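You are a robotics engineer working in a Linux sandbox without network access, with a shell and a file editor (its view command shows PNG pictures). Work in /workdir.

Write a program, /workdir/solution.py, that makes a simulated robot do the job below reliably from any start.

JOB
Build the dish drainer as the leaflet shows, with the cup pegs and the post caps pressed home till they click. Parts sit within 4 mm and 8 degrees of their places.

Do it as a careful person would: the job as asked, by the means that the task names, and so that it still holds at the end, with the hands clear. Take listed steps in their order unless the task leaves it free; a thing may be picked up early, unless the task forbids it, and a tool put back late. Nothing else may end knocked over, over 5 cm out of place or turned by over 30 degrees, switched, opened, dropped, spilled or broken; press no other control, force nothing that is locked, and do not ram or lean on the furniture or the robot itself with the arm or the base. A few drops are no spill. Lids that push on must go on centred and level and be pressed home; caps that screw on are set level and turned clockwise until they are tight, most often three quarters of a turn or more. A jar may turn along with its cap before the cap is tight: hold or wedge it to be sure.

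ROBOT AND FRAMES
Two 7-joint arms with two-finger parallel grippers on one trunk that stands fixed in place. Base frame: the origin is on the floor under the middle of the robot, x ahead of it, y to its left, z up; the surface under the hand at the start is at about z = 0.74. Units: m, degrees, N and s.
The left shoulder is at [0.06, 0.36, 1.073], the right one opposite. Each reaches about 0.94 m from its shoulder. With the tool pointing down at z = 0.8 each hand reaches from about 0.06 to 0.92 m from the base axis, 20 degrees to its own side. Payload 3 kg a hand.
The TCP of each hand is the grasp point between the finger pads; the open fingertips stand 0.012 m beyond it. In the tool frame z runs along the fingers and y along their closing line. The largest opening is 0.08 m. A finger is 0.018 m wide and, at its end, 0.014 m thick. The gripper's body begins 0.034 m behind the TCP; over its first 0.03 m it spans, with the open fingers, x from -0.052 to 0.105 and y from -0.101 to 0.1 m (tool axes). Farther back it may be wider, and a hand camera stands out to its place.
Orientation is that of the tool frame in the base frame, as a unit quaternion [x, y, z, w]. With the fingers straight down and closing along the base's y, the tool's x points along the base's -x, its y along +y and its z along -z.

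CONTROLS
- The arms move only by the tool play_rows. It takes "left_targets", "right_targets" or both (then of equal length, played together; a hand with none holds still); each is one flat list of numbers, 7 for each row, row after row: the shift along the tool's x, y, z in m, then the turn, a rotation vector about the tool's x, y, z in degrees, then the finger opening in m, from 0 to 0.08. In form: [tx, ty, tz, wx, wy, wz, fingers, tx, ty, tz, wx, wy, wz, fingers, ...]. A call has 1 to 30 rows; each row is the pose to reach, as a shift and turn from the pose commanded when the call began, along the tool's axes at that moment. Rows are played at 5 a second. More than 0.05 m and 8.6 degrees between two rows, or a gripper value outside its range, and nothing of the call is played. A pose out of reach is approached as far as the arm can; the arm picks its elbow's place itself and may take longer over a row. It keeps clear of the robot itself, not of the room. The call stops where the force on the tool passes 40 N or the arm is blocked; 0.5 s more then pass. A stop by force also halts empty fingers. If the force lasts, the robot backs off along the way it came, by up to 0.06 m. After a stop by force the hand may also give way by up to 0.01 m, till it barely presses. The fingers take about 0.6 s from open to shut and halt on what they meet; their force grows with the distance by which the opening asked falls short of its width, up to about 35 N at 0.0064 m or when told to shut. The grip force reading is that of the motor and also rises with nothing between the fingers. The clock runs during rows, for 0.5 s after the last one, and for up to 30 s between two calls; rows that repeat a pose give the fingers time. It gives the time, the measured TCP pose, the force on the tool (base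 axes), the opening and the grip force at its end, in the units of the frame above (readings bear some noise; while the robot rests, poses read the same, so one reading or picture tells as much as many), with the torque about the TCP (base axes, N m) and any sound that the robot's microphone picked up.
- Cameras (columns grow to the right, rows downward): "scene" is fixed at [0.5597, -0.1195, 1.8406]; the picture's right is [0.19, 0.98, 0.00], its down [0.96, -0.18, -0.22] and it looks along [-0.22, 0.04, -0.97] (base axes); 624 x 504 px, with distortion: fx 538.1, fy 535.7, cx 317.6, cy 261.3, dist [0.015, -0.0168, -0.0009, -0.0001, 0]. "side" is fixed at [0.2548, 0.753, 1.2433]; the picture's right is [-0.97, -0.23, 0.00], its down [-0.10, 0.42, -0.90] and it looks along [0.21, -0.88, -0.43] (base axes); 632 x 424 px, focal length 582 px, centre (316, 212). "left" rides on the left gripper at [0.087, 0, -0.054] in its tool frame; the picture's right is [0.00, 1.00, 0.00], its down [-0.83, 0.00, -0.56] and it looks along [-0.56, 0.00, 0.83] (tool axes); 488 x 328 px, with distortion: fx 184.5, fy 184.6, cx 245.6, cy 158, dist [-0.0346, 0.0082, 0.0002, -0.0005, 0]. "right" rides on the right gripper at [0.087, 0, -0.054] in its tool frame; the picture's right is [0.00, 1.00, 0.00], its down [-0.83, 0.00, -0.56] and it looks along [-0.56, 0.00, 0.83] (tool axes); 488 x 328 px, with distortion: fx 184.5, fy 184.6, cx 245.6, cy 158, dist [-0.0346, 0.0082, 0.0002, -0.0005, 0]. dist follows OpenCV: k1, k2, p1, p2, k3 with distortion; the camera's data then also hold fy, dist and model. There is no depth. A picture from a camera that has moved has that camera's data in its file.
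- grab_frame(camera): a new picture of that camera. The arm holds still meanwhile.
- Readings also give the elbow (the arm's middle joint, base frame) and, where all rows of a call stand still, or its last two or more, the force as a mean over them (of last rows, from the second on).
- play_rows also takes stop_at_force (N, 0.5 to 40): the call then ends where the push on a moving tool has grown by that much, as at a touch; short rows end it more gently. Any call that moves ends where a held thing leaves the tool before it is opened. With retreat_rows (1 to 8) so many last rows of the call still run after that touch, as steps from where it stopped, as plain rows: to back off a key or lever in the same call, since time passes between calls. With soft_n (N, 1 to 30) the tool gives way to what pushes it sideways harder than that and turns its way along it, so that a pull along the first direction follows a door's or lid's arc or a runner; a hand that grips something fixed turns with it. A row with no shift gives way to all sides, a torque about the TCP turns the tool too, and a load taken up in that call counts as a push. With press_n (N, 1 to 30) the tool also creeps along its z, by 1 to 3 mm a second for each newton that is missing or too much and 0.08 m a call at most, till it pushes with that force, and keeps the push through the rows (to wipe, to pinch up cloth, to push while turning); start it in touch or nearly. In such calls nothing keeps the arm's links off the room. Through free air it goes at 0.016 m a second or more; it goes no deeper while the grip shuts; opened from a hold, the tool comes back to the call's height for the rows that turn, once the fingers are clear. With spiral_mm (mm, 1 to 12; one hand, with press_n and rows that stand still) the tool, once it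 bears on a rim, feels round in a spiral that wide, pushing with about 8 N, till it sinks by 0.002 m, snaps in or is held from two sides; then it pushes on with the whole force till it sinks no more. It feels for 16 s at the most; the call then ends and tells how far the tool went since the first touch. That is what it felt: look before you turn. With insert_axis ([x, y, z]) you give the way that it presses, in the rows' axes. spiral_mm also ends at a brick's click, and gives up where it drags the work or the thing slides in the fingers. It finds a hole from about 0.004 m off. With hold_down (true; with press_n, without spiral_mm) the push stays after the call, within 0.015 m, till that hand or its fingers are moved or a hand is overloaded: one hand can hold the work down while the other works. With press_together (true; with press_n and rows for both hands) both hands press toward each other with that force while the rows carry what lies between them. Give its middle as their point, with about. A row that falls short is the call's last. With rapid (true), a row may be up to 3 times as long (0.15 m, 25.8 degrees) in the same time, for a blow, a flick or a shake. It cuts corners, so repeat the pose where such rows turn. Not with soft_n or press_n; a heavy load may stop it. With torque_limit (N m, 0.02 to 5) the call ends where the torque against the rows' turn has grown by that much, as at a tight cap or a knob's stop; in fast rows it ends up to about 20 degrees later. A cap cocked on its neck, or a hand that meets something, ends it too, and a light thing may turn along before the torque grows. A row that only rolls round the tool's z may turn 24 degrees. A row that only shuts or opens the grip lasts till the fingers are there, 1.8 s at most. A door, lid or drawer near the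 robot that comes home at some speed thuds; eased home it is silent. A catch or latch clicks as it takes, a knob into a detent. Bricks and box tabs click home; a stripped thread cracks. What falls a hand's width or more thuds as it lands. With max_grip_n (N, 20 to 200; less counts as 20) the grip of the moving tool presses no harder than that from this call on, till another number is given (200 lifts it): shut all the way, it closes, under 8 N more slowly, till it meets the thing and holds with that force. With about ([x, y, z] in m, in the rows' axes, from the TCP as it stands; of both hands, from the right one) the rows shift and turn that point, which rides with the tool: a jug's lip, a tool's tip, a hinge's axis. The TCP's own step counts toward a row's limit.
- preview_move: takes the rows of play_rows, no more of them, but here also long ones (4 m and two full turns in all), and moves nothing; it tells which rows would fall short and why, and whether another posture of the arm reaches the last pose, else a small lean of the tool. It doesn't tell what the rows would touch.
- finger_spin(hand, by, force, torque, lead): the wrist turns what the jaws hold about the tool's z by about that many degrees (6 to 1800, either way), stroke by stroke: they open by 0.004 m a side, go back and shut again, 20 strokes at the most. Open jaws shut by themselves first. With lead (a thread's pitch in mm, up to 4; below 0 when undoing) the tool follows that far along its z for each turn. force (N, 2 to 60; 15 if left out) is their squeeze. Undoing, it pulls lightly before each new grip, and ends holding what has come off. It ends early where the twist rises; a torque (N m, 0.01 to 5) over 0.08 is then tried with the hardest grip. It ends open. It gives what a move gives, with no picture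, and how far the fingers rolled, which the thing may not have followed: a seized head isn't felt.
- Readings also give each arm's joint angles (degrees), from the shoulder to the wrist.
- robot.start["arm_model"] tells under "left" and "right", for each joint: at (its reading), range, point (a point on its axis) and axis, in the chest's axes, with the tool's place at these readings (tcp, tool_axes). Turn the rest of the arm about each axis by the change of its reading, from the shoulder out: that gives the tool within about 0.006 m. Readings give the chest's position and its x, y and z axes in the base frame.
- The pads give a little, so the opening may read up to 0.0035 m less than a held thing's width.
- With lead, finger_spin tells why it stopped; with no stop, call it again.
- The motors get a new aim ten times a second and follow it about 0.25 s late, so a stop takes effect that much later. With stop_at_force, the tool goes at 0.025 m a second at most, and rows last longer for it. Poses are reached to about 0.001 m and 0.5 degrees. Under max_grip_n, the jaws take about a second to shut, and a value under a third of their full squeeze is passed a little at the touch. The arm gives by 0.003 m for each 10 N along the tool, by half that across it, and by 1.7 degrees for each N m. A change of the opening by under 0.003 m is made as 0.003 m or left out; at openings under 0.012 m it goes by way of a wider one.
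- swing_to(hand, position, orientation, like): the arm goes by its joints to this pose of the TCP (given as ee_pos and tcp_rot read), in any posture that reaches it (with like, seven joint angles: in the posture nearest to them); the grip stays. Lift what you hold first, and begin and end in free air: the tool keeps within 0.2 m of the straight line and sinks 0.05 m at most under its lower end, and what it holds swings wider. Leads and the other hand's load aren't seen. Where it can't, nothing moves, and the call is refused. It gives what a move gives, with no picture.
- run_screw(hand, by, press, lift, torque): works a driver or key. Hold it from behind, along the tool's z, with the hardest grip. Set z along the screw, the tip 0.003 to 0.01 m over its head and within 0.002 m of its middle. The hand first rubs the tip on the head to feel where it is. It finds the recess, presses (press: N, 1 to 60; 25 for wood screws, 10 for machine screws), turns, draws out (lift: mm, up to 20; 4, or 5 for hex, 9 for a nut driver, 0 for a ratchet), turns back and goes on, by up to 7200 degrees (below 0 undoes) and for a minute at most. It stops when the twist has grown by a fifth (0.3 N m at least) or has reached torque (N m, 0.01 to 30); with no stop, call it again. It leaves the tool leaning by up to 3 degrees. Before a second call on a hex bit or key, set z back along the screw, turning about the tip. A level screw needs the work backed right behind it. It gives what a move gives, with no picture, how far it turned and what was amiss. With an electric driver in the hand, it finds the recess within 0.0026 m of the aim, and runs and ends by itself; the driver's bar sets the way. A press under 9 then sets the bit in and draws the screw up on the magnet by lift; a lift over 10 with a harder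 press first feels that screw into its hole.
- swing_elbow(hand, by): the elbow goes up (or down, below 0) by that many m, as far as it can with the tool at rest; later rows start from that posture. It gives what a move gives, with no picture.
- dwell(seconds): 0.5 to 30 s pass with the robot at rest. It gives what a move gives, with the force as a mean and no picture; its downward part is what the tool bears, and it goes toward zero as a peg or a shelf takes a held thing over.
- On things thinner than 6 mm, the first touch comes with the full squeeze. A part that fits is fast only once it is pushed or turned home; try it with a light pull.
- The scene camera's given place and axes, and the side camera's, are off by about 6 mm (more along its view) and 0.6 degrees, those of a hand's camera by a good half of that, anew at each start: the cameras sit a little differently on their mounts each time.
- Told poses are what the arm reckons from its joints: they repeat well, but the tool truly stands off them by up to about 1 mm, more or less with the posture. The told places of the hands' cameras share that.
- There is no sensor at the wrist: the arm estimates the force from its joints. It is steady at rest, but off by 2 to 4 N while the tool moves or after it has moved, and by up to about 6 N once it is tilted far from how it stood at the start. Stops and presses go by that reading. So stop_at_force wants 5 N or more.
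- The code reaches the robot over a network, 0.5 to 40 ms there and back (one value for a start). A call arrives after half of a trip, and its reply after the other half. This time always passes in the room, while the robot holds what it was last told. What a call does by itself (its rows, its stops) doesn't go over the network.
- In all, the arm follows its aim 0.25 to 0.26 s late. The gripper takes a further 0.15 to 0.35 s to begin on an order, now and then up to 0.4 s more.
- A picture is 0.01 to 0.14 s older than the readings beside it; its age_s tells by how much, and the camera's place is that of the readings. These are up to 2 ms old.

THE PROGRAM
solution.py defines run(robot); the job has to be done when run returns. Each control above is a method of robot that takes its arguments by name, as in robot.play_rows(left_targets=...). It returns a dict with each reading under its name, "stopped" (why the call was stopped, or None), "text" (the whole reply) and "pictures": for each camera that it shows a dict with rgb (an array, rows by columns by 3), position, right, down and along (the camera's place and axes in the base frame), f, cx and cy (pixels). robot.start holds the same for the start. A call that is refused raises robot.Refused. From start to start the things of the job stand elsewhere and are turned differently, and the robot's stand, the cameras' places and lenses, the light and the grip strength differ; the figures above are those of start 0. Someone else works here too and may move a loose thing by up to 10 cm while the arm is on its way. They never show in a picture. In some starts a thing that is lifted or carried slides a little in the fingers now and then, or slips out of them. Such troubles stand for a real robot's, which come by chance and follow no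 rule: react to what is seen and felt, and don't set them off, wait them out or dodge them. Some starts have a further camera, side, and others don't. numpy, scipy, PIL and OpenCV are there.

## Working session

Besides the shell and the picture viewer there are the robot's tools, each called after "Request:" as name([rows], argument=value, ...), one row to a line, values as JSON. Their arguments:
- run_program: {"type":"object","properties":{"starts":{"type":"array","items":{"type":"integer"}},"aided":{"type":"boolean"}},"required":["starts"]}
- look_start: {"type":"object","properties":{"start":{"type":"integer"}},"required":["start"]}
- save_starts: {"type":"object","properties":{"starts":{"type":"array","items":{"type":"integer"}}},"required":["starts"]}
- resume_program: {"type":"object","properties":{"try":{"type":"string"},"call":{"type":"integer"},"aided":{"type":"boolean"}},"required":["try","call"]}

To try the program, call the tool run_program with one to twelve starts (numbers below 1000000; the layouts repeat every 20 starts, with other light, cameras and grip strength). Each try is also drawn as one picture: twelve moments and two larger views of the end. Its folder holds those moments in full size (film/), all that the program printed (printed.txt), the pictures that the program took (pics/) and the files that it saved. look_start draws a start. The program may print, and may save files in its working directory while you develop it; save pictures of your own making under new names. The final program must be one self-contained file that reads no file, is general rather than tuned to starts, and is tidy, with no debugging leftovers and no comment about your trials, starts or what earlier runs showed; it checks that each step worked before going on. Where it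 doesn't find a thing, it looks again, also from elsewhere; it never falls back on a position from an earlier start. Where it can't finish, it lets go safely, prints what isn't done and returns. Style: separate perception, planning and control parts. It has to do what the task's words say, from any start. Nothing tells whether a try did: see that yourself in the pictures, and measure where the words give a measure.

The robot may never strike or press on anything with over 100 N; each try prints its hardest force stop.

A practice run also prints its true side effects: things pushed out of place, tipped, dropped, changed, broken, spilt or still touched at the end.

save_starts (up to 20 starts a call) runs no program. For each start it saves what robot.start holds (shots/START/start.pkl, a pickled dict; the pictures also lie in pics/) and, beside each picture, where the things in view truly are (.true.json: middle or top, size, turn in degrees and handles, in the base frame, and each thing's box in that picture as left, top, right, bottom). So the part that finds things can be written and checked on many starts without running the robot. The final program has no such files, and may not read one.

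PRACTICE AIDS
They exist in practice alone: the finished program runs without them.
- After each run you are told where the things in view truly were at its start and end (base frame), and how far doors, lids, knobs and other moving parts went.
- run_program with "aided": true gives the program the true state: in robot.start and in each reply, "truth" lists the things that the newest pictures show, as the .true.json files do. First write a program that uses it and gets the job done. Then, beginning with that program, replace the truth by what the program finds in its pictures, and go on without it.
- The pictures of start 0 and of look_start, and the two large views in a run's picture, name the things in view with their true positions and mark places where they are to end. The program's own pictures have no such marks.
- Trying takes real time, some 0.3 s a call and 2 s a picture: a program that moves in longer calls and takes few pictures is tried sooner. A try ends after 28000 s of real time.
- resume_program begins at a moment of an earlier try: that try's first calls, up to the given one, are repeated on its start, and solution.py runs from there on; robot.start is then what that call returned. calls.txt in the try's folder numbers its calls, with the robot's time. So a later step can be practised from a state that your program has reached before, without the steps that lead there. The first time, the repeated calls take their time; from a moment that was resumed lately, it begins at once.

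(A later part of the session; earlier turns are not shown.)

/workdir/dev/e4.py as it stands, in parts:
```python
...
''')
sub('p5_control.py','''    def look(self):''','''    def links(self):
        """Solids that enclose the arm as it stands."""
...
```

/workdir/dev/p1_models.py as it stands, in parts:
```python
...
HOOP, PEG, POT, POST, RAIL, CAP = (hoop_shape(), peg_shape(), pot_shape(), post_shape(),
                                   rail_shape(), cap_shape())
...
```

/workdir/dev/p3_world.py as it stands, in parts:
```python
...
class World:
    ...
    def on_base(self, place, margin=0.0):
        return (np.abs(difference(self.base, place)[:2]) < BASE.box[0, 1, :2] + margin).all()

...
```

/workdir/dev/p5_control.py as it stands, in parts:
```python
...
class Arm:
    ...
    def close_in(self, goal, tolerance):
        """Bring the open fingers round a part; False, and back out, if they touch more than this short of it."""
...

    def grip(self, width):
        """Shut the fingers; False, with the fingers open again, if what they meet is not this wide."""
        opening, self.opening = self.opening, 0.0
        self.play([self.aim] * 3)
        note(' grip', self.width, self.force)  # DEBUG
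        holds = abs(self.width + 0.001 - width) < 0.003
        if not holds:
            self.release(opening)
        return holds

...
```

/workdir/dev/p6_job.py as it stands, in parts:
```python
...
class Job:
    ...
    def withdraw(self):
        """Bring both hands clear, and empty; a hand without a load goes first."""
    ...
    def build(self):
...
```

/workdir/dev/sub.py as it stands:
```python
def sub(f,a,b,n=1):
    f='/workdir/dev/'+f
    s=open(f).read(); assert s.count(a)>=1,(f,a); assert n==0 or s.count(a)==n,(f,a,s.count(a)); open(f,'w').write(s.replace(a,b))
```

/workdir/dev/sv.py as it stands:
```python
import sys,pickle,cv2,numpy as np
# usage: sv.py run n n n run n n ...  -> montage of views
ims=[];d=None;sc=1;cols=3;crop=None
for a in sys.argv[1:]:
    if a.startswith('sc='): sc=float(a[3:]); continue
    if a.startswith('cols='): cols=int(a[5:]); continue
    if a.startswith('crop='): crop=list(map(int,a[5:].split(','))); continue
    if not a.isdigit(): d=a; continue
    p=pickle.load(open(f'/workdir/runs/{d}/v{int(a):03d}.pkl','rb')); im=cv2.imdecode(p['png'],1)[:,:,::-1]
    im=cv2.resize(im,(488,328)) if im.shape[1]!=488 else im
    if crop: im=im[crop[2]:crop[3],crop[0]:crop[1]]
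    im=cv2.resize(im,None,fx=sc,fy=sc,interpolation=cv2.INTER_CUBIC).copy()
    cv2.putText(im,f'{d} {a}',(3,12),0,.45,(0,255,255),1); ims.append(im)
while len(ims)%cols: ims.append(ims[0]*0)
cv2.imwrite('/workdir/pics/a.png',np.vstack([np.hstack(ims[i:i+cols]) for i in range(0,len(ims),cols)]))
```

```bash
cd /workdir/dev; sed -n 1,310p p6_job.py
```

```text
# ---------------------------------------------------------------------------
# The job
# ---------------------------------------------------------------------------

MOST_STEPS = 90


class Job:
    def __init__(self, robot):
        self.robot, self.world = robot, None
        self.arms = {side: Arm(robot, side) for side in SIDES}
        self.barred, self.missed = [], []

    # -- getting about

    def park(self, arm):
        """Bring a hand out of the way; a level one first goes forward, round its own shoulder."""
        goal, sign = parking(arm.side), SIDES[arm.side]
        if apart(arm.tool, goal) < 0.02 and not arm.twisted:
            return
        if tilt(arm.aim @ DOWN) > 70:
            self.hover(arm, shifted(arm.aim, 0.08, 0.1 * sign))
            self.travel(arm, aimed(0.5, 0.4 * sign, 1.08, -60 * sign))
        if not self.travel(arm, goal) or arm.twisted:
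            arm.move(at_height(arm.aim, max(arm.aim[2, 3], goal[2, 3])))
            arm.swing_to_parking()
        arm.raise_elbow()

    def travel(self, arm, goal):
        """Go to the goal over all things; False if the arm was stopped, or fell short twice."""
        for direct in (False, True):
            if arm.move(*plan_way(self.world, arm.side, arm.aim, goal, arm.load, direct)) or arm.stopped:
                return not arm.stopped
            arm.raise_elbow()
        return False

    def hover(self, arm, goal):
        """Travel to the goal, or to as far over it as the things under it ask."""
        return self.travel(arm, over_all(self.world, goal, arm.load))

    def take_over(self, side):
        """The arm of this side, with the other one out of its way."""
        for arm in self.arms.values():
            if arm.side != side or arm.twisted:
                self.park(arm)
        self.arms[side].raise_elbow()
        return self.arms[side]

    def view_from(self, arm, *place):
        return self.view_at(arm, over_all(self.world, viewpoint(arm.side, *place)))

    def view_at(self, arm, tool):
        goal = within_reach(arm.side, tool)
        if not self.travel(arm, goal) and apart(arm.tool, goal) > 0.05:
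            self.park(arm)
            self.travel(arm, goal)
        return arm.look()

    def scene_view(self):
        for arm in self.arms.values():
            self.park(arm)
        reply = self.robot.grab_frame(camera="scene")
        keep(reply, "scene", None)  # DEBUG
        return View(reply["pictures"]["scene"], links=[link for arm in self.arms.values() for link in arm.links()])

    # -- finding things

    def locate_base(self, scene):
        """The base's rough pose, from the scene camera or else from the hands."""
        base = find_base(scene)
        for side, y in (("right", -0.15), ("left", 0.05), ("right", -0.4), ("left", 0.3)):
            if base is None:
                base = find_base(self.view_from(self.take_over(side), 0.48, y, 0.41, 0, 20))
        if base is None:
            raise Trouble("the drainer's base was not found")
        return at_height(upright(base), TABLE)

    def calibrate(self, arm, base):
        """Find the camera's seat from views of the base; gives these views and the base's pose."""
        sign = SIDES[arm.side]
        for shift in (0, 0.02, -0.02):
            x, y = base[0, 3], base[1, 3] + shift
            views = [self.view_from(arm, x - 0.05, y + 0.03 * sign, 0.40, 0, 25)]
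            found = find_base(views[0])
            if found is not None:
                base = at_height(upright(found), TABLE)
            x, y = base[0, 3], base[1, 3] + shift
            views += [self.view_from(arm, x + dx, y + dy * sign, height, yaw * sign) for dx, dy, height, yaw in
                      ((-0.045, -0.07, 0.23, 55), (-0.06, 0.03, 0.17, 0), (-0.07, -0.03, 0.23, 0), (0, 0.09, 0.23, -90))]
            result = calibrate(views, base)
            if result:
                arm.mount = result[0]
                note('calibrated', arm.side, difference(np.eye(4), result[0]), result[1])  # DEBUG
                return views, result[1]
        raise Trouble(f"the {arm.side} hand's camera could not be calibrated")

    def side_views(self, arm, base, places):
        x, y = base[:2, 3]
        return [self.view_from(arm, x + dx, y + dy * SIDES[arm.side], 0.41, 0, pitch) for dx, dy, pitch in places]

    def survey(self):
        for arm in self.arms.values():
            arm.opening = 0.0
            arm.move(at_height(arm.aim, 1.08))
        scene = self.scene_view()
        base, views = self.locate_base(scene), []
        for side in SIDES:
            arm = self.take_over(side)
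            close, seen = self.calibrate(arm, base)
            for view in views:
                view.align(base, seen)
            base = seen
            views += close + self.side_views(arm, base, ((-0.04, 0.30, 25), (0.06, 0.47, 5)))
        seen = find_base(scene)
        if seen is not None and apart(seen, base) < 0.03:
            scene.align(upright(seen), base)
            views.append(scene)
        self.world = World(base)
        self.world.survey(views)
        self.complete_survey(views)
        dump('world', self.world)  # DEBUG
        if _CFG.get('only'): raise SystemExit  # DEBUG

    def complete_survey(self, views):
        """Look again for what is missed: closely at whatever resembles it, and from further places."""
        world = self.world
        for support, places in ((0.72, ()), (0.68, ((-0.12, 0.18, 25), (0.1, 0.28, 15))),
                                (0.62, ((-0.1, 0.5, 25), (0, 0.1, 10)))):
            if not world.missing():
                return
            for side in SIDES if places else ():
                views += self.side_views(self.take_over(side), world.base, places)
            for shape in world.missing():
                for guess in world.candidates(views, shape)[:5] if shape.mark else ():
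                    if shape in world.missing() and not guess.overlaps(world.things()):
                        note('CLOSER', shape.name, guess.pose, round(guess.support, 2))  # DEBUG
                        world.admit(world.standing(self.look_closely(guess), guess, 0.012), support)
            world.survey(views)

    def look_round(self, point, height, spread):
        """Views of a point from several sides, by the arm that is nearer to it."""
        arm = self.take_over(min(SIDES, key=lambda side: np.linalg.norm((point - shoulder(side))[:2])))
        arm.opening = 0.0
        return [self.view_at(arm, tool) for tool in plan_views(self.world, arm.side, point, height, spread)]

    def look_closely(self, part):
        height, spread = (0.26, 0.12) if part.shape is RAIL else (0.16, 0.06)
        return self.look_round(part.middle, part.middle[2] - TABLE + height, spread)

    def examine(self, part):
        """The part as close views show it, or None if they show none."""
        views = self.look_closely(part)
        if self.world.on_base(pose(*part.middle), 0.03):
            self.track_base(views, 0.015, part.solids)
        self.world.refresh(views, part.middle)
        strays = self.world.find_stray(views, part.shape, part.middle, 0.05, 0.006)
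        return strays[0] if strays else None

    def sweep(self, shape, point, height, step, area):
        """The parts that show round a point, and then in zones all over the table."""
        world = self.world
        zones = table_grid(step, TABLE, area).reshape(-1, 3)
        for zone in [point, *sorted(zones[world.on_table(zones)], key=lambda zone: np.linalg.norm(zone - point))]:
            note('HUNT', shape.name, zone)  # DEBUG
            dump('d%03d' % _N[0], world)  # DEBUG
            views = self.look_round(zone, height, 0.4 * step)
            world.refresh(views, zone)
            yield from filter(None, map(self.examine, world.find_stray(views, shape, zone, 0.8 * step, 0.02)[:3]))

    def hunt(self, shape, point):
        """Search for a part, and if need be again from nearer; a doubtful find counts if there is no other."""
        for height, step, area in ((0.33, 0.3, (0.42, 0.5, -0.52, 0.5)), (0.25, 0.22, (0.37, 0.6, -0.6, 0.52))):
            finds = []
            for part in self.sweep(shape, point, height, step, area):
                finds.append(part)
                if part.support > 0.65:
                    break
            if finds:
                part = max(finds, key=lambda find: find.support)
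                note('FOUND', shape.name, part.middle, round(tilt(part.pose)), debug_truth(part))  # DEBUG
                self.world.take_in(part)
                return
            if _CFG.get('most'): break  # DEBUG
        raise Stuck(f"no further {shape.name} was found that the hands can get at")

    def track_base(self, views, radius, carried=()):
        """Refine the base's pose on these views; False if they don't show it where it was."""
        world = self.world
        guess = at_height(world.base, TABLE + 0.0005)
        found = fit(views, BASE, guess, freed(BASE), world.solids() + list(carried), radius)
        note(' base', found)  # DEBUG
        if found.support > 0.55 and found.count > 100:
            world.base = found.pose
        return found.support > 0.55

    def refind_base(self, arm):
        x, y = self.world.base[:2, 3]
        for dx, dy in ((-0.05, 0), (-0.1, 0.1), (-0.1, -0.1)):
            view = self.view_from(arm, x + dx, y + dy, 0.40, 0, 25)
            base = find_base(view, 0.4)
            if base is not None:
                self.world.base = upright(base)
                if self.track_base([view], 0.008):
                    return
        raise Trouble("the drainer's base is lost")

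    # -- taking

    def measure(self, arm, plan, giver):
        """Look at the part from two heights, and end just over it; gives its pose as the hand faces it."""
        part, shape = plan.part, plan.part.shape
        racked = shape in IN_RACK
        model, solids = shape.sunk(0.015) if racked else part.model, self.world.solids(part)
        spread, variants = freed(shape) + (0, 0, 0, 2, 0.3, 0) * np.array(racked), leanings(shape)
        place = upright(part.pose) @ pose(yaw=plan.take.turn)
        if giver:
            pads = inverse(place) @ giver.tool
            spread = freed(shape) + (0, 0, 0.002, 3, 3, 0)
            variants = [pads @ pose(pitch=swing) @ inverse(pads) for swing in spaced(-12, 12, 2)]
        top = place[2, 3] + shape.height
        over = at_height(place @ plan.grip, max(top + 0.15, TABLE + 0.21))
        views = []
        if shape is RAIL or giver:
            aside = place[:3, 1] if shape is RAIL else over[:3, 1]
            self.travel(arm, within_reach(arm.side, shifted(over, *(0.11 * aside))))
            views.append(arm.look())
        if not self.travel(arm, over):
            self.bar(arm, place @ plan.grip)
        views.insert(0, arm.look())
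        first = fit(views, model, place, spread, solids, 0.025 if shape is RAIL else 0.012, variants)
        note(' high', first, difference(upright(first.pose), first.pose)[3:5])  # DEBUG
        if first.support < 0.5:
            self.lose(part)
        if not arm.creep(at_height(gripping(first.pose, plan.grip), top + 0.035)):
            self.bar(arm, place @ plan.grip)
        low = arm.look()
        second = fit([low], model, first.pose, None, solids, 0.003)
        both = fit([low] + views, model, first.pose, spread, solids)
        note(' low', second, both, difference(upright(both.pose), both.pose)[3:5])  # DEBUG
        if min(second.support, both.support) < 0.45:
            self.lose(part)
        part.pose = both.pose @ pose(yaw=-plan.take.turn)
        return both.pose

    def bar(self, arm, tool):
        self.barred.append((arm.side, tool))
        raise Trouble("the hand did not get to its place")

    def lose(self, part):
        if part not in self.world.loose:
            raise Trouble(f"a {part.shape.name} could not be handed over")
        self.world.loose.remove(part)
        raise Missed(part.shape, part.middle)

    def take(self, arm, plan, giver=None):
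        """Grip a standing part and draw it clear of its place, or of the giver's fingers."""
        part, shape = plan.part, plan.part.shape
        arm.opening = plan.take.opening
        place = self.measure(arm, plan, giver)
        goal = gripping(place, plan.grip)
        arm.move(at_height(goal, arm.aim[2, 3]))
        if not arm.close_in(goal, 0.004):
            self.bar(arm, goal)
        if not arm.grip(HANDLING[shape].width):
            self.lose(part)
        if giver:
            giver.release(giver.width + 0.016)
            giver.move(giver.aim @ pose(z=-0.06), step=0.01)
        else:
            self.world.loose.remove(part)
        view = arm.look()
        arm.load = Thing(shape, settled(inverse(view.tool) @ place, plan.grip))
        arm.origin = arm.aim if shape in IN_RACK and not giver else None
        debug_arm_drop(arm, plan.part, giver)  # DEBUG
        debug_hold(view, shape, arm.load.pose, 'grip')  # DEBUG
        arm.lift(0.03, step=0.015)

    def refit(self, part, views):
        found = fit_fallen(views, part.model, part.pose, self.world.screens(part))
        note(' lying', found, (found.pose - part.pose)[:3, 3] * 1e3, debug_truth(Thing(part.shape, found.pose)))  # DEBUG
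        if found.support < 0.4 and found.count > 40:
            self.lose(part)
        part.pose = found.pose
        part.rest_on_table()

    def pick_up(self, arm, grasp):
        """Grip a part that lies anyhow, and lift it clear; should that fail, another grasp is tried next."""
        part, views = grasp.part, []

        def ready(rise=0.0, aside=0.0):
            return shifted(part.pose @ grasp.grip @ pose(0, aside, -0.03), z=rise)

        arm.opening = grasp.opening
        self.barred.append((arm.side, part.pose @ grasp.grip))
        for aside in (0.04, -0.04):
            self.hover(arm, ready(0.1, aside))
            views.append(arm.look())
        self.refit(part, views)
        if not (self.hover(arm, ready(0.1)) and arm.creep(ready())):
            raise Trouble("the hand did not get to its place")
        self.refit(part, [arm.look()] + views)
        goal = part.pose @ grasp.grip
        arm.move(ready(), step=0.005)
        if not (arm.close_in(goal, 0.0025) and arm.grip(grasp.width)):
            arm.move(ready(), step=0.005)
            self.lose(part)
        self.world.loose.remove(part)
        arm.load = Thing(part.shape, inverse(arm.tool) @ skewing(arm.tool, grasp.skew) @ part.pose)
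```

```bash
cd /workdir/dev; sed -n 311,610p p6_job.py; cat p7_debug.py; cat build.py; cat xp.py
```

```text
        arm.look()  # DEBUG
        if not arm.move(shifted(arm.aim, z=0.05), step=0.005, stop_at_force=12):
            arm.move(goal, step=0.005, stop_at_force=7)
            arm.release(grasp.opening)
            raise Missed(part.shape, part.middle)

    def check_hold(self, arm, view):
        """The held part's pose in the tool frame, as it is now."""
        shape, held = arm.load.shape, arm.load.pose
        handling = HANDLING[shape]
        debug_hold(view, shape, held, 'hold')  # DEBUG
        if shape is POST and arm.width < handling.width - 0.005:
            found = fit_held(view, shape, held, 0.015, 0.036)
        elif handling.swing or handling.slide:
            found = fit_held(view, shape, held, -0.003, handling.slide)
        else:
            return held
        note('   hold', round(arm.width, 4), difference(held @ pose(z=handling.height), found.pose @ pose(z=handling.height)) * [1e3, 1e3, 1e3, 1, 1, 1], round(found.support, 2))  # DEBUG
        return found.pose if found.support > 0.45 else held

    # -- putting

    def line_up(self, arm, plan, index):
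        """Bring the held part to just over its place; gives the tool's pose that would seat it."""
        shape, world = plan.part.shape, self.world
        entry, held, views = HANDLING[shape].entry, arm.load.pose, []

        def goal(rise):
            return shifted(world.slot(shape, index) @ pose(yaw=plan.put.turn) @ inverse(held), z=rise)

        if not self.hover(arm, goal(entry + 0.04)):
            self.bar(arm, goal(0))
        for radius in (0.008, 0):
            views.insert(0, arm.look())
            held = self.check_hold(arm, views[0])
            if shape is not RAIL and not self.track_base(views, radius, Thing(shape, arm.tool @ held).solids):
                self.refind_base(arm)
                return None
            arm.creep(goal(entry + 0.02) if radius else at_height(goal(0), arm.aim[2, 3]))
        return goal(0)

    def seat(self, arm, plan, index, feel):
        """Try once to bring the held part home."""
        shape = plan.part.shape
        handling, clicks = HANDLING[shape], arm.clicks
        seated = self.line_up(arm, plan, index)
        if seated is None:
            return False
        home = seated[2, 3]
        arm.push(home - 0.012, 10 if handling.margin else 20)
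        if feel and arm.tool[2, 3] > home + handling.entry / 2:
            arm.feel_round()
            arm.push(home - 0.012, 10 if handling.margin else 20)
        note(' seated', round((arm.tool[2, 3] - home) * 1e3, 1), arm.clicks - clicks, (arm.tool[:2, 3] - seated[:2, 3]) * 1e3)  # DEBUG
        if handling.margin is None:
            if arm.clicks == clicks and arm.tool[2, 3] < home + handling.entry / 2:
                if apart(arm.tool, seated) < 0.003:
                    arm.push(home - 0.02, 33)
                if arm.clicks == clicks and arm.tool[2, 3] < home + 0.001:
                    arm.origin = None
                    raise Trouble(f"a {shape.name} has turned in the fingers")
            return arm.clicks > clicks
        view = arm.look()
        error = difference(self.world.slot(shape, index) @ pose(yaw=plan.put.turn),
                           view.tool @ self.check_hold(arm, view))
        note(' error', error * [1e3, 1e3, 1e3, 1, 1, 1])  # DEBUG
        return error[2] < handling.margin and np.linalg.norm(error[:2]) < 0.005

    def put(self, arm, plan, index):
        shape = plan.part.shape
        for attempt in range(4):
            if self.seat(arm, plan, index, attempt > 0):
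                arm.release(plan.put.opening)
                arm.lift(shape.height - HANDLING[shape].height + 0.04)
                self.inspect(arm, shape, index)
                self.barred.clear()
                return
            arm.lift(0.04, step=0.01)
        raise Trouble(f"a {shape.name} does not go home")

    def inspect(self, arm, shape, index):
        """Measure how the fitted part sits, against the base in the same pictures."""
        world, solids = self.world, self.world.solids()
        views = [arm.look()]
        arm.lift(0.09)
        views.append(arm.look())
        if shape is not RAIL:
            self.track_base(views, 0)
        slot = world.slot(shape, index)
        model = shape.sunk(0.019) if shape in IN_RACK else shape
        found = fit(views, model, slot, SEATED, solids, 0.002, leanings(shape), 0.01)
        error = difference(slot @ pose(z=shape.height / 2), found.pose @ pose(z=shape.height / 2))  # DEBUG
        note(' check', found, error * [1e3, 1e3, 1e3, 1, 1, 1])  # DEBUG
        if HANDLING[shape].margin and not (found.support > 0.45 and sits_at(shape, found.pose, slot)):
            raise Missed(shape, slot[:3, 3])
        world.fitted(shape, index, found.pose)

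    def set_down(self, arm, goal, opening, into_holes):
        """Lower the load till it rests, let go and rise clear of it."""
        height, rest = arm.load.shape.height, goal[2, 3]
        there = self.hover(arm, shifted(goal, z=0.05)) and arm.creep(shifted(goal, z=0.03))
        if there:
            arm.push(rest - 0.002, 6)
            if into_holes and arm.tool[2, 3] > rest + 0.006:
                arm.feel_round()
                arm.push(rest - 0.002, 6)
        if not there or arm.tool[2, 3] > rest + (0.006 if into_holes else 0.03):
            arm.origin = None
            self.bar(arm, goal)
        arm.release(opening)
        arm.look()  # DEBUG
        arm.lift(height + 0.03, step=0.015)

    def lay_down(self, arm):
        """Let go of the load in its rack or else at a free place, where it is to be looked for again."""
        load, goal = arm.load, arm.origin
        if goal is None:
            goal = plan_laying_down(self.world, arm.side, load, arm.width, self.barred)
        if goal is None:
            raise Trouble(f"there is no room to lay a {load.shape.name} down")
        note('LAY', load.shape.name, goal, tool_angles(arm.side, goal), round(tilt(goal @ load.pose)))  # DEBUG
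        self.set_down(arm, goal, arm.width + 0.016, goal is arm.origin)
        self.missed.append((load.shape, carry(goal, load.middle)))

    # -- the steps

    def set_aside(self, plan, place):
        note('ASIDE', plan.part.shape.name, 0, plan.side, plan.part.pose, place, plan.take, plan.put)  # DEBUG
        arm, part = self.take_over(plan.side), plan.part
        if part.seat in self.world.built:
            del self.world.built[part.seat]
            self.world.loose.append(part)
        self.take(arm, plan)
        goal = place @ pose(yaw=plan.put.turn) @ inverse(arm.load.pose)
        self.set_down(arm, goal, plan.put.opening, part.shape in IN_RACK)
        self.world.loose.append(Thing(part.shape, place))

    def check_base(self, arm):
        x, y = self.world.base[:2, 3]
        if not self.track_base([self.view_from(arm, x - 0.05, y + dy, 0.27) for dy in (-0.06, 0.06)], 0.008):
            self.refind_base(arm)

    def install(self, plan, index):
        note('INSTALL', plan.part.shape.name, index, plan.side, round(plan.cost, 1), plan.part.pose, 'lean', round(tool_angles('left', plan.grip)[1]), plan.take, plan.put)  # DEBUG
        arm = self.take_over(plan.side)
        if plan.part.shape is RAIL:
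            self.check_base(arm)
        self.take(arm, plan)
        self.put(arm, plan, index)

    def hand_over(self, giver, index):
        """Hold the load upright for the other hand, which takes it from above and fits it."""
        world, shape, taker = self.world, giver.load.shape, self.arms[OTHER[giver.side]]
        goal = offer(giver.side, inverse(giver.load.pose))
        self.hover(giver, aimed(0.38, 0.08 * SIDES[giver.side], goal[2, 3], tool_angles(giver.side, goal)[0]))
        giver.raise_elbow()
        if not self.hover(giver, goal):
            raise Trouble(f"a {shape.name} could not be handed over")
        note('OFFER', giver.side, np.round(giver.joints))  # DEBUG
        world.hands = [Thing(hand_shape(giver.width, 0.008), giver.tool)]
        part = Thing(shape, giver.tool @ giver.load.pose)
        plan = plan_move(world, [part], world.slot(shape, index), self.barred, [taker.side])
        if plan is None:
            raise Trouble(f"a {shape.name} could not be handed over")
        note('INSTALL', shape.name, index, plan.side, round(plan.cost, 1), plan.part.pose, 'lean', round(tool_angles('left', plan.grip)[1]), plan.take, plan.put)  # DEBUG
        if shape is RAIL:
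            self.check_base(taker)
        self.take(taker, plan, giver)
        world.hands = []
        taker.lift(0.05)
        self.park(giver)
        self.put(taker, plan, index)

    def nudge(self, part, stroke):
        """Shift a part with the shut fingertips; it is then looked for again."""
        note('NUDGE', part.shape.name, stroke.side, stroke.start, tool_angles(stroke.side, stroke.start), stroke.shift * 100, stroke.on_top)  # DEBUG
        arm, start = self.take_over(stroke.side), stroke.start
        arm.opening = 0.0
        self.barred.append((arm.side, start))
        if self.hover(arm, shifted(start, z=0.08)) and arm.creep(shifted(start, z=0.02)):
            arm.push(start[2, 3] - 0.005 * stroke.on_top, 6)
            arm.look()  # DEBUG
            down, end = arm.tool[2, 3] < start[2, 3] + 0.004, shifted(arm.aim, *stroke.shift)
            if down and stroke.on_top:
                arm.bear_down([arm.aim] * 4 + path(arm.side, [arm.aim, end], 0.01) + [end], 7)
            elif down:
                arm.move(end, step=0.005, stop_at_force=10)
            arm.look()  # DEBUG
            arm.lift(0.04, step=0.01)
        self.world.loose.remove(part)
        raise Missed(part.shape, part.middle + stroke.shift / 2)

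    def retrieve(self, part, index):
        """Get at a part that lies badly, and fit it if its place is given; or clear the way for that.

        Built parts are taken out of the way only if nothing else helps.
        """
        world = self.world
        target = None if index is None else world.slot(part.shape, index)
        choices = grasps(part, takers_for(world, part, target, self.barred))
        grasp, move = plan_unblocking(world, part, choices, self.barred)
        lies_flat = part.fallen or part.shape in (RAIL, CAP)
        if grasp is None and lies_flat and (stroke := plan_nudge(world, part, choices, self.barred)):
            self.nudge(part, stroke)
        if grasp is None:
            grasp, move = plan_unblocking(world.loosened(), part, choices, self.barred)
        if grasp is None and self.barred:
            self.barred.clear()
            return
        if grasp is None:
            part.hopeless = True
            note('HOPELESS', part.shape.name, part.middle)  # DEBUG
            if _CFG.get('most'): raise Stuck('hopeless')  # DEBUG
            raise Missed(part.shape, part.middle)
        note('RESCUE', part.shape.name, index, grasp.side, round(grasp.cost, 1), grasp.handed, 'skew', grasp.skew, [b.shape.name for b in grasp.blockers], grasp.grip[:3, 3] * 1e3, tool_angles(grasp.side, part.pose @ grasp.grip), grasp.opening)  # DEBUG
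        if move:
            part.trapped = True
            self.set_aside(*move)
            return
        arm = self.take_over(grasp.side)
        self.pick_up(arm, grasp)
        if grasp.handed:
            self.hand_over(arm, index)
        else:
            self.lay_down(arm)

    def step(self, shape):
        """Do the next thing toward fitting a part of this shape."""
        world = self.world
        index = world.open_slots(shape)[0]
        parts = [part for part in world.parts(shape) if world.on_base(part.pose)] or world.parts(shape)
        target = world.slot(shape, index)
        if self.missed:
            self.hunt(*self.missed.pop())
        elif strays := world.strays(shape):
            self.retrieve(strays[0], index if strays[0].shape is shape else None)
        elif not parts:
            self.hunt(shape, world.base[:3, 3])
        elif move := plan_clearing(world):
            self.set_aside(*move)
        elif plan := plan_move(world, parts, target, self.barred):
            self.install(plan, index)
        elif move := plan_relay(world, parts[0], target):
            self.set_aside(*move)
        else:
            self.retrieve(parts[0], index)

    def withdraw(self):
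        """Bring both hands clear, and empty; a hand without a load goes first."""
        for arm in sorted(self.arms.values(), key=lambda arm: (arm.load is not None, tilt(arm.aim @ DOWN))):
            for _ in range(4):
                try:
                    if arm.load:
                        self.lay_down(arm)
                    self.park(arm)
                    break
                except Trouble as trouble:
                    self.record(trouble)
            if self.world:
                self.world.hands = []

    def record(self, trouble):
        note('TROUBLE', trouble)  # DEBUG
        if isinstance(trouble, Missed):
            self.missed.append((trouble.shape, trouble.point))

    def undone(self):
        """How many parts of each shape are still to be fitted, in the leaflet's order."""
        counts = {shape: len(self.world.open_slots(shape) if self.world else ON_BASE[shape]) for shape in ORDER}
        return {shape: count for shape, count in counts.items() if count}

    def build(self):
        self.survey()
        for _ in range(MOST_STEPS):
            if not self.undone():
                return
            try:
                self.step(next(iter(self.undone())))
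            except Trouble as trouble:
                self.record(trouble)
                self.withdraw()
        raise Stuck("too many steps went wrong")


def run(robot):
    job = Job(robot)
    try:
        job.build()
    except SystemExit: return  # DEBUG
    except (Trouble, Stuck) as reason:
        print(f"Gave up: {reason}.")
        print("Not fitted:", ", ".join(f"{count} x {shape.name}" for shape, count in job.undone().items()))
    job.withdraw()


import pickle, time  # DEBUG
_LAST = {}  # DEBUG
_CFG = dict()  # DEBUG
_N = [0]  # DEBUG
def _fmt(a):  # DEBUG
    if isinstance(a, Fit): return '%s|%.2f,%d' % (_fmt(a.pose), a.support, a.count)  # DEBUG
    if isinstance(a, Stand): return '[%.1f t%d o%.0f]' % (a.cost, a.turn, a.opening * 1e3)  # DEBUG
    if isinstance(a, np.ndarray) and a.shape == (4, 4): return '(%.4f %.4f %.4f %.1f)' % (*a[:3, 3], heading(a))  # DEBUG
    if isinstance(a, np.ndarray): return '[' + ' '.join('%.3g' % round(x, 4 if np.abs(a).max() < .1 else 2) for x in a.ravel()) + ']'  # DEBUG
    if isinstance(a, list): return '[' + ' '.join(map(_fmt, a)) + ']'  # DEBUG
    return str(a)  # DEBUG
def note(*a):  # DEBUG
    line = '%03d ' % _N[0] + ' '.join(map(_fmt, a))  # DEBUG
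    if globals().get('_OFFLINE'): print(line)  # DEBUG
    else: open('log.txt', 'a').write(line + '\n')  # DEBUG
def keep(reply, cam, arm):  # DEBUG
    _N[0] += 1; picture = reply['pictures'][cam]  # DEBUG
    p = {k: v for k, v in picture.items() if k != 'rgb'}; p['png'] = cv2.imencode('.png', picture['rgb'])[1]  # DEBUG
    p['truth'] = reply.get('truth'); _LAST['truth'] = _LAST.get('truth', [])[-4:] + [p['truth'] or []]; p['time'] = _LAST.get('time')  # DEBUG
    if arm: p.update(w=arm.width, mount=arm.mount, side=arm.side)  # DEBUG
    pickle.dump(p, open('v%03d.pkl' % _N[0], 'wb'))  # DEBUG
def dump(name, w):  # DEBUG
    pickle.dump(dict(base=w.base, racks=[r.pose for r in w.racks], loose=[(p.shape.name, p.pose) for p in w.loose], built=[(s.name, i) for (s, i), p in w.built.items() if p[2, 3] > 0], holes={s.name: h for s, h in w.holes.items()}, table=w.table, bench=w.bench, clutter=w.clutter, leaflet=w.leaflet), open(name + '.pkl', 'wb'))  # DEBUG
def debug_hold(view, shape, held, tag):  # DEBUG
    pickle.dump((shape.name, held, tag), open('h%03d.pkl' % _N[0], 'wb'))  # DEBUG
_RNG = []  # DEBUG
def debug_arm_drop(arm, part, giver):  # DEBUG
    shape = part.shape; _LAST['part'] = part  # DEBUG
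    if not _RNG: _RNG.append(np.random.default_rng(int(abs(arm.robot.start['pictures']['scene']['position'][0]) * 1e4) + _CFG.get('seed', 0)))  # DEBUG
    arm.fuse = None  # DEBUG
    if not giver and _RNG[0].random() < _CFG.get(shape.name.split()[1], 0) and _LAST.get('n', 0) < _CFG.get('most', 99) and _N[0] > 25: arm.fuse = _RNG[0].uniform(0.06, _CFG.get('far', 0.6))  # DEBUG
def debug_drop(arm, poses, options):  # DEBUG
    if not arm.load or getattr(arm, 'fuse', None) is None: return  # DEBUG
    last = arm.aim  # DEBUG
    for k, p in enumerate(poses):  # DEBUG
        arm.fuse -= np.linalg.norm(p[:3, 3] - last[:3, 3]); last = p  # DEBUG
        if arm.fuse < 0 or (options and k == 4):  # DEBUG
            rows = np.array(list(arm.rows(poses[:k + 3]).values())[0]).reshape(-1, 7); rows[k:, 6] = arm.width + 0.012  # DEBUG
            arm.read(arm.robot.play_rows(**{arm.side + '_targets': rows.ravel().tolist()}))  # DEBUG
            shape, arm.aim, arm.load, arm.fuse, arm.origin = arm.load.shape, arm.tool, None, None, None; _LAST['n'] = _LAST.get('n', 0) + 1  # DEBUG
            note('INJECT', p); raise Missed(shape, arm.tool[:3, 3])  # DEBUG
def debug_truth(part):  # DEBUG
    ts = [t for ts in _LAST.get('truth', []) for t in ts if t['name'] == part.shape.name]  # DEBUG
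    t = min(ts, key=lambda t: np.linalg.norm(part.middle - t['centre']), default=None)  # DEBUG
    return t and 'true %s %s' % (_fmt((part.middle - t['centre']) * 1e3), t.get('tilt'))  # DEBUG
import glob,sys,re
s=''.join(open(f).read() for f in sorted(glob.glob('/workdir/dev/p[0-9]_*.py')))
if 'final' in sys.argv:
    s=''.join(l for l in s.splitlines(True) if not l.rstrip().endswith('# DEBUG')).rstrip()+'\n'
s=s.replace('_CFG = dict()','_CFG = dict(%s)'%', '.join(a for a in sys.argv[1:] if '=' in a))
compile(s,'solution.py','exec')
open('/workdir/solution.py','w').write(s); print(len(s.splitlines()),'lines')
# usage: xp.py RUN_startN viewno script.py [k=v] -> solution.py that restores the world at that view and runs the script's xp(job)
import sys,glob,pickle,base64,zlib,subprocess
d,n,script=sys.argv[1],int(sys.argv[2]),sys.argv[3]
subprocess.run(['python3','/workdir/dev/build.py',*sys.argv[4:]])
R=f'/workdir/runs/{d}/'
ld=lambda f:pickle.load(open(f,'rb'))
wf=sorted(f for f in glob.glob(R+'d[0-9]*.pkl') if int(f[-7:-4])<=n)
w=ld(wf[-1] if wf else R+'world.pkl')
mounts={'left':ld(R+'v008.pkl')['mount'],'right':ld(R+'v015.pkl')['mount']}
first=[]
for i in range(2,16):
    p=ld(R+f'v{i:03d}.pkl'); p['mount']=mounts[p['side']]; p.pop('truth'); first.append(p)
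blob=base64.b64encode(zlib.compress(pickle.dumps((w,mounts,first)))).decode()
open('/workdir/solution.py','a').write(f'''
import base64,zlib
def restore(robot):
    d,mounts,first=pickle.loads(zlib.decompress(base64.b64decode("{blob}")))
    SH={{s.name:s for s in ORDER}}
    w=World(d['base']); w.racks=[Thing(RACK,p) for p in d['racks']]; w.loose=[Thing(SH[n],p) for n,p in d['loose']]
    w.built={{(SH[n],i):ON_BASE[SH[n]][i] for n,i in d["built"]}}; w.holes={{SH[n]:h for n,h in d['holes'].items()}}
    w.table,w.bench,w.clutter,w.leaflet=d['table'],d['bench'],d['clutter'],d['leaflet']
    w.first_views=[View(dict(p,rgb=cv2.imdecode(p['png'],1)),p['mount'],p['w']) for p in first]
    job=Job(robot); job.world=w; _N[0]=300
    for side,arm in job.arms.items(): arm.mount=mounts[side]
    dump('world',w)
    return job
'''+open(script).read()+'''
def run(robot): xp(restore(robot))
''')
g=[l for l in open(R+'calls.txt') if 'grab_frame' in l]; print('call',g[n-1].split()[0])
```

```bash
cd /workdir/dev; mkdir -p old10; cp p*.py old10/; python3 - <<'E'
from sub import sub
sub('p5_control.py','''    def grip(self, width):
''','''    def grip(self, width, tolerance=0.003):
''')
sub('p5_control.py','holds = abs(self.width + 0.001 - width) < 0.003','holds = abs(self.width + 0.001 - width) < tolerance')
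sub('p6_job.py','''        if not (arm.close_in(goal, 0.0025) and arm.grip(grasp.width)):''','''        if not (arm.close_in(goal, 0.0025) and arm.grip(grasp.width, 0.007 if part.shape is CAP else 0.003)):''')
sub('p6_job.py','''        parts = [part for part in world.parts(shape) if world.on_base(part.pose)] or world.parts(shape)
''','''        margin = 0.03 if shape is CAP else 0.0
        parts = [part for part in world.parts(shape) if world.on_base(part.pose, margin)] or world.parts(shape)
''')
E
grep -nE "SLIP|TROUBLE|FOUND|RESCUE|HOPELESS|NUDGE|SWING|LAY|CLOSER|ASIDE|INSTALL post cap|HUNT" ../runs/033_start33/log.txt | cut -c1-200; ls ../runs/033_start33/d*.pkl; cat x1.py; cat exp.py | head -30
```

```text
19:015 ASIDE side rail 0 left (0.2840 -0.0866 0.7400 0.0) (0.2790 -0.0866 0.7400 0.0) [0.8 t180 o33] [0.8 t180 o33]
28:020 ASIDE side rail 0 left (0.3452 -0.1287 0.7400 1.2) (0.3252 -0.1287 0.7400 1.2) [1.5 t180 o26] [0.8 t180 o33]
282:155 INSTALL post cap 0 right 1.1 (0.3856 0.2063 0.7400 0.0) lean 0 [0.0 t20 o37] [0.8 t75 o37]
296:162 INSTALL post cap 1 left 1.3 (0.3779 0.1313 0.7400 0.0) lean 0 [0.5 t300 o37] [0.7 t285 o37]
301:164 TROUBLE a post cap has gone astray
303:164 HUNT post cap [0.38 0.13 0.75]
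311:174 FOUND post cap [0.41 0.08 0.75] 0 None
312:174 INSTALL post cap 1 left 3.3 (0.3404 0.3943 0.7400 0.0) lean 10 [0.3 t5 o37] [0.7 t290 o37]
325:181 INSTALL post cap 2 left 4.5 (0.5527 0.3452 0.7400 -0.0) lean -10 [1.5 t60 o37] [0.6 t290 o37]
338:188 HOPELESS post cap [0.41 0.08 0.75]
339:188 TROUBLE a post cap has gone astray
341:188 HUNT post cap [0.41 0.08 0.75]
348:198 HUNT post cap [0.42 0.08 0.74]
351:203 HUNT post cap [0.42 0.38 0.74]
358:208 HUNT post cap [0.42 -0.22 0.74]
361:213 HUNT post cap [0.42 -0.52 0.74]
364:218 HUNT post cap [0.41 0.08 0.75]
373:228 HUNT post cap [0.37 0.06 0.74]
381:238 HUNT post cap [0.59 0.06 0.74]
386:243 HUNT post cap [0.37 0.28 0.74]
388:248 HUNT post cap [0.37 -0.16 0.74]
394:258 HUNT post cap [0.59 0.28 0.74]
397:263 HUNT post cap [0.59 -0.16 0.74]
400:268 HUNT post cap [0.37 0.5 0.74]
404:273 HUNT post cap [0.59 0.5 0.74]
407:278 HUNT post cap [0.37 -0.38 0.74]
410:283 HUNT post cap [0.59 -0.38 0.74]
../runs/033_start33/d164.pkl
../runs/033_start33/d188.pkl
../runs/033_start33/d198.pkl
../runs/033_start33/d203.pkl
../runs/033_start33/d208.pkl
../runs/033_start33/d213.pkl
../runs/033_start33/d218.pkl
../runs/033_start33/d228.pkl
../runs/033_start33/d238.pkl
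../runs/033_start33/d243.pkl
../runs/033_start33/d248.pkl
../runs/033_start33/d258.pkl
../runs/033_start33/d263.pkl
../runs/033_start33/d268.pkl
../runs/033_start33/d273.pkl
../runs/033_start33/d278.pkl
../runs/033_start33/d283.pkl
def xp(job):
    w=job.world
    def see(part):
        p=job.examine(part)
        note('SEE', p and p.middle*100, p and p.pose[:3,2], p and round(tilt(p.pose)))
        return p or part
    part=see(Thing(PEG,pose(.37,0,.70)))
    def drag(part,local,top,shift,yaw,pitch,side='right',press=8):
        arm=job.take_over(side); arm.opening=0.0
        pt=carry(part.pose,local); pt[2]=top
        tool=aimed(0,0,0,yaw,pitch)
        tip=carry(tool,[(.009*k,0,.012) for k in (-1,1)]); tip=tip[tip[:,2].argmin()] if pitch else tip.mean(0)
        tool=shifted(tool,*(pt-tip))
        job.hover(arm,shifted(tool,z=.05)); arm.creep(shifted(tool,z=.012))
        arm.push(tool[2,3]-.006,6); note('  at',(arm.tool-tool)[:3,3]*1e3,arm.force)
        down=(arm.aim[:3,:3].T@[0,0,-1]).tolist()
        poses=[arm.aim]*4+path(side,[arm.aim,shifted(arm.aim,*shift)],.005)
        ok=arm.play(poses+poses[-1:]*2,press_n=press,insert_axis=down); note('  dragged',ok,arm.force,np.array(shift)*100,(arm.tool-tool)[:3,3]*1e3); arm.aim=arm.tool
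        arm.look(); arm.lift(.05,step=.01)
    for k,(pitch,lateral) in enumerate(((0,0),(25,0),(0,1))):
        ax=unit(part.pose[:3,2]*(1,1,0)); ax=ax*np.sign(ax[1]); yaw=np.degrees(np.arctan2(ax[1],ax[0]))-90
        d=np.cross([0,0,1],ax)*-.015 if lateral else ax*-.025
        drag(part,[0,0,.055],carry(part.pose,[0,0,.055])[2]+.0065,d,yaw,pitch)
        part=see(part)
    for cap,pitch in zip(sorted(w.parts(CAP),key=lambda c:c.pose[1,3])[:1],(0,)):
        w.loose.remove(cap); note('CAP',cap.middle*100)
        drag(cap,[0,0,0],TABLE+.018,(-.03,0,0),0,pitch,'left'); w.loose.append(see(cap))
    rail=min(w.parts(RAIL),key=lambda r:r.pose[0,3]); w.loose.remove(rail); note('RAIL',rail.middle*100)
    drag(rail,[0,0,0],TABLE+.014,(0,.02,0),0,0,'left'); see(rail)
import sys,glob
# usage: exp.py body.py -> solution.py = library + body (body defines run)
s=''.join(open(f).read() for f in sorted(glob.glob('/workdir/dev/p[0-9]_*.py')))
s+='\n'+open(sys.argv[1]).read()
compile(s,'solution.py','exec'); open('/workdir/solution.py','w').write(s)
```

```bash
cd /workdir/dev; cat > x2.py <<'E'
def xp(job):
    job.survey=lambda: None
    try: job.build()
    except (Trouble, Stuck) as r: print('gave up', r)
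    job.withdraw()
E
python3 xp.py 033_start33 188 x2.py most=0; sed -n 330,341p ../runs/033_start33/log.txt | cut -c1-200
```

```text
2555 lines
call 510
184   route [0.55 0.34 0.33 0.09 0.33 -0.03 0.33 -0.16 0.39 -0.29] [0.98 0.93 0.88 0.83 0.83 0.88 0.89 0.88 0.87 0.87 0.86 0.87 0.87 0.91 0.92 0.92 0.94]
185  base (0.4779 -0.1288 0.7404 -1.0)|0.83,117
186  base (0.4780 -0.1288 0.7405 -1.0)|0.85,205
186    ! left [heard: snap]  (0.3929 -0.2939 0.8862 108.9) [0.8 2.3 20.6]
186    push 0.874 (0.3929 -0.2939 0.8862 108.9) [0.8 2.3 20.6]
186  seated 0.3 1 [-0.13 -0.62]
188  base (0.4782 -0.1291 0.7404 -1.0)|0.86,201
188  check (0.3934 -0.2927 0.8697 -1.2)|0.88,140 [0.61 -0.62 0.27 1.93 -0.34 -0.17]
188 HOPELESS post cap [0.41 0.08 0.75]
188 TROUBLE a post cap has gone astray
188    elbow left 0.002 [-44 -17 -1 135 -0 61 -45]
188 HUNT post cap [0.41 0.08 0.75]
```

Request:
resume_program(try="033_start33", call=510)

```text
start 33: the program crashed; ended at 1090 s after 50 calls; force stops 0; side effects: dr knob3 is still touched; picture: runs/034_start33/film.png
truly, at the start (base frame, m): drainer base middle [0.479, -0.129, 0.755], turned -91.0 degrees; plate hoop middle [0.516, -0.351, 0.791], turned -90.0 degrees; corner post middle [0.536, 0.269, 0.809], turned -90.0 degrees; plate hoop middle [0.516, -0.397, 0.791], turned -90.0 degrees; corner post middle [0.536, 0.223, 0.809], turned -90.0 degrees; plate hoop middle [0.516, -0.443, 0.791], turned -90.0 degrees; corner post middle [0.536, 0.177, 0.809], turned -90.0 degrees; plate hoop middle [0.516, -0.489, 0.791], turned -90.0 degrees; corner post middle [0.536, 0.131, 0.809], turned -90.0 degrees; cutlery pot middle [0.397, -0.406, 0.79], turned -74.0 degrees; side rail middle [0.284, -0.087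, 0.747], turned -90.0 degrees; cutlery pot middle [0.308, -0.425, 0.79], turned -136.0 degrees; side rail middle [0.345, -0.129, 0.747], turned -89.0 degrees; cup peg middle [0.466, 0.269, 0.792], turned -90.0 degrees; post cap middle [0.552, 0.344, 0.749], turned 115.0 degrees; cup peg middle [0.466, 0.223, 0.792], turned -90.0 degrees
truly, at the end (base frame, m): drainer base middle [0.479, -0.129, 0.755], turned -91.0 degrees; plate hoop middle [0.482, 0.01, 0.797], turned -91.0 degrees; corner post middle [0.401, 0.038, 0.816], turned -106.0 degrees; plate hoop middle [0.481, -0.021, 0.797], turned -91.0 degrees; corner post middle [0.393, -0.293, 0.816], turned -151.0 degrees; plate hoop middle [0.481, -0.058, 0.797], turned -91.0 degrees; corner post middle [0.565, 0.033, 0.816], turned -139.0 degrees; plate hoop middle [0.48, -0.091, 0.797], turned -91.0 degrees; corner post middle [0.557, -0.296, 0.816], turned -151.0 degrees; cutlery pot middle [0.51, -0.256, 0.8], turned -61.0 degrees; side rail middle [0.561, -0.132, 0.862], turned -91.0 degrees; cutlery pot middle [0.442, -0.254, 0.8], turned 103.0 degrees; side rail middle [0.397, -0.127, 0.862], turned -91.0 degrees; cup peg middle [0.441, -0.133, 0.799], turned -106.0 degrees; post cap middle [0.393, -0.293, 0.878], turned -16.0 degrees; cup peg middle [0.44, -0.191, 0.799], turned -106.0 degrees
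Traceback (most recent call last):
  File "solution.py", line 2575, in run
    def run(robot): xp(restore(robot))
                    ~~^^^^^^^^^^^^^^^^
  File "solution.py", line 2571, in xp
    try: job.build()
         ~~~~~~~~~^^
  File "solution.py", line 2493, in build
    self.step(next(iter(self.undone())))
    ~~~~~~~~~^^^^^^^^^^^^^^^^^^^^^^^^^^^
  File "solution.py", line 2457, in step
    self.install(plan, index)
    ~~~~~~~~~~~~^^^^^^^^^^^^^
  File "solution.py", line 2362, in install
    self.take(arm, plan)
    ~~~~~~~~~^^^^^^^^^^^
  File "solution.py", line 2180, in take
    debug_arm_drop(arm, plan.part, giver)  # DEBUG
    ~~~~~~~~~~~~~~^^^^^^^^^^^^^^^^^^^^^^^
  File "solution.py", line 2539, in debug_arm_drop
    if not _RNG: _RNG.append(np.random.default_rng(int(abs(arm.robot.start['pictures']['scene']['position'][0]) * 1e4) + _CFG.get('seed', 0)))  # DEBUG
                                                           ~~~~~~~~~~~~~~~~~~~~~~~~~~~^^^^^^^^^
KeyError: 'scene'
```

```bash
cd /workdir/dev; cut -c1-220 ../runs/034_start33/log.txt; python3 - <<'E'
from sub import sub
sub('p7_debug.py',"int(abs(arm.robot.start['pictures']['scene']['position'][0]) * 1e4)","int(abs(arm.robot.start['pictures'].get('scene', {'position': [0]})['position'][0]) * 1e4)")
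E
```

```text
300 RESCUE post cap 3 left 29.2 False skew 0 [] [6.44 -3.71 16.8] [-90 -20 -0] 0.037
300    elbow left 0.103 [24 41 52 86 -35 59 10]
300    raised left 0.041 [44 31 23 87 -12 54 -2] [-0.09 0.09 -0.29 -0 0 -0]
302  lying (0.4067 0.0839 0.7406 120.0)|0.67,138 [-0.5 0.14 0.58] None
303  lying (0.4068 0.0840 0.7396 120.1)|0.64,211 [0.07 0.08 -0.45] None
303  grip 0.0218 [-0.1 1.3 0]
304 LAY post cap (0.3010 -0.0097 0.7633 178.0) [-2.02 -0 -0] 20
304   route [0.41 0.09 0.33 0.09 0.3 -0.01] [0.87 0.87 0.86 0.84 0.86 0.87 0.82]
304    ! left [] stopped in row 13 (left hand): F (0.3011 -0.0100 0.7628 177.9) [0.3 0.1 0.4]
304    push 0.7613 (0.3011 -0.0100 0.7628 177.9) [0.3 0.1 0.4]
305 HUNT post cap [0.3 -0.01 0.75]
305    elbow left 0.138 [16 -31 -55 134 -27 68 -23]
305    raised left 0.054 [-14 -20 -29 135 -11 62 -36] [0.84 -1.02 -1.61 -115 115 115]
305    elbow right 0.007 [-49 -17 4 135 1 61 -46]
310    stray post cap [0.31 -0.01 0.75] 1 0.99 276 True True
310    stray post cap [0.31 -0.01 0.75] 0 0.97 404 False True
310    stray post cap [0.51 -0.15 0.88] 69 0.66 201 True True
310    elbow right 0.225 [-8 -55 54 157 48 85 12]
310    raised right 0.04 [36 -34 14 160 21 65 36] [-1 -0.5 0.25 183 153 -271]
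315    stray post cap [0.31 -0.01 0.75] 1 1.0 276 True True
315    stray post cap [0.31 -0.01 0.75] 1 0.94 404 False True
315 FOUND post cap [0.31 -0.01 0.75] 0 None
315 INSTALL post cap 3 right 0.8 (0.3063 -0.0104 0.7400 80.0) lean 0 [0.1 t285 o37] [0.6 t75 o37]
315    elbow right 0.004 [37 2 11 151 18 38 33]
316  high (0.3062 -0.0103 0.7407 5.0)|1.00,69 [-0 0]
317  low (0.3058 -0.0104 0.7407 5.0)|0.94,69 (0.3064 -0.0104 0.7401 5.0)|0.97,138 [-0 0]
317  grip 0.0218 [0.9 0.7 2]
```

```bash
cd /workdir/dev; python3 sv.py sc=1 cols=2 034_start33 301 303 304 305; python3 xp.py 033_start33 188 x2.py
```

```text
2555 lines
call 510
```

View /workdir/pics/a.png

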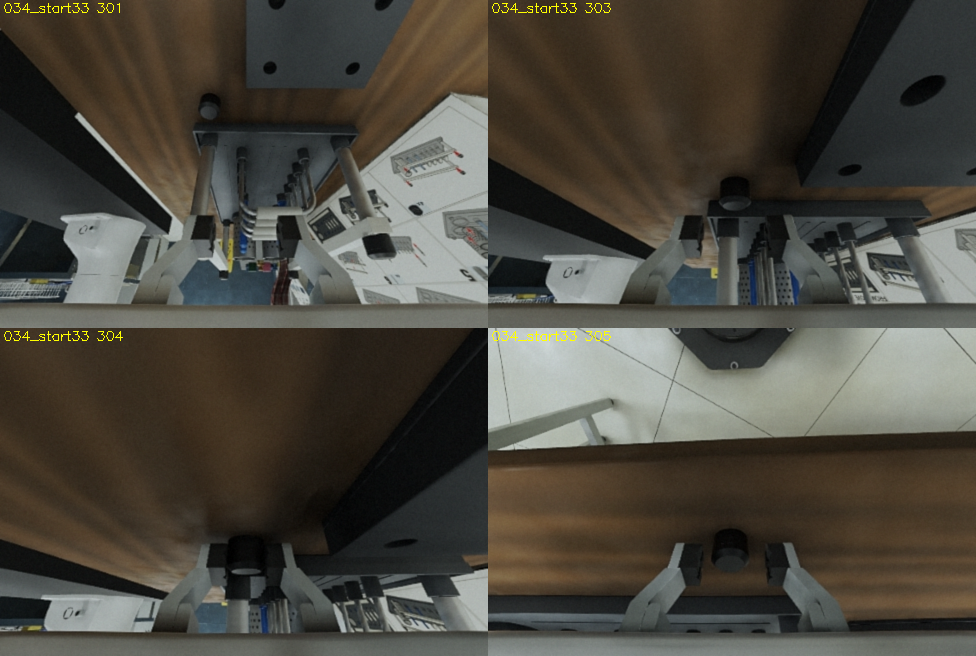

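Request:
resume_program(try="033_start33", call=510)

```text
start 33: the program ran to its end; ended at 1111 s after 63 calls; force stops 0; side effects: none; picture: runs/035_start33/film.png
truly, at the start (base frame, m): drainer base middle [0.479, -0.129, 0.755], turned -91.0 degrees; plate hoop middle [0.516, -0.351, 0.791], turned -90.0 degrees; corner post middle [0.536, 0.269, 0.809], turned -90.0 degrees; plate hoop middle [0.516, -0.397, 0.791], turned -90.0 degrees; corner post middle [0.536, 0.223, 0.809], turned -90.0 degrees; plate hoop middle [0.516, -0.443, 0.791], turned -90.0 degrees; corner post middle [0.536, 0.177, 0.809], turned -90.0 degrees; plate hoop middle [0.516, -0.489, 0.791], turned -90.0 degrees; corner post middle [0.536, 0.131, 0.809], turned -90.0 degrees; cutlery pot middle [0.397, -0.406, 0.79], turned -74.0 degrees; side rail middle [0.284, -0.087, 0.747], turned -90.0 degrees; cutlery pot middle [0.308, -0.425, 0.79], turned -136.0 degrees; side rail middle [0.345, -0.129, 0.747], turned -89.0 degrees; cup peg middle [0.466, 0.269, 0.792], turned -90.0 degrees; post cap middle [0.552, 0.344, 0.749], turned 115.0 degrees; cup peg middle [0.466, 0.223, 0.792], turned -90.0 degrees
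truly, at the end (base frame, m): drainer base middle [0.479, -0.129, 0.755], turned -91.0 degrees; plate hoop middle [0.482, 0.01, 0.797], turned -91.0 degrees; corner post middle [0.401, 0.038, 0.816], turned -106.0 degrees; plate hoop middle [0.481, -0.021, 0.797], turned -91.0 degrees; corner post middle [0.393, -0.293, 0.816], turned -151.0 degrees; plate hoop middle [0.481, -0.058, 0.797], turned -91.0 degrees; corner post middle [0.565, 0.033, 0.816], turned -139.0 degrees; plate hoop middle [0.48, -0.091, 0.797], turned -91.0 degrees; corner post middle [0.557, -0.296, 0.816], turned -151.0 degrees; cutlery pot middle [0.51, -0.256, 0.8], turned -61.0 degrees; side rail middle [0.561, -0.131, 0.862], turned -91.0 degrees; cutlery pot middle [0.442, -0.254, 0.8], turned 103.0 degrees; side rail middle [0.397, -0.128, 0.862], turned -91.0 degrees; cup peg middle [0.441, -0.133, 0.799], turned -106.0 degrees; post cap middle [0.393, -0.294, 0.878], turned -16.0 degrees; cup peg middle [0.44, -0.191, 0.799], turned -106.0 degrees
```

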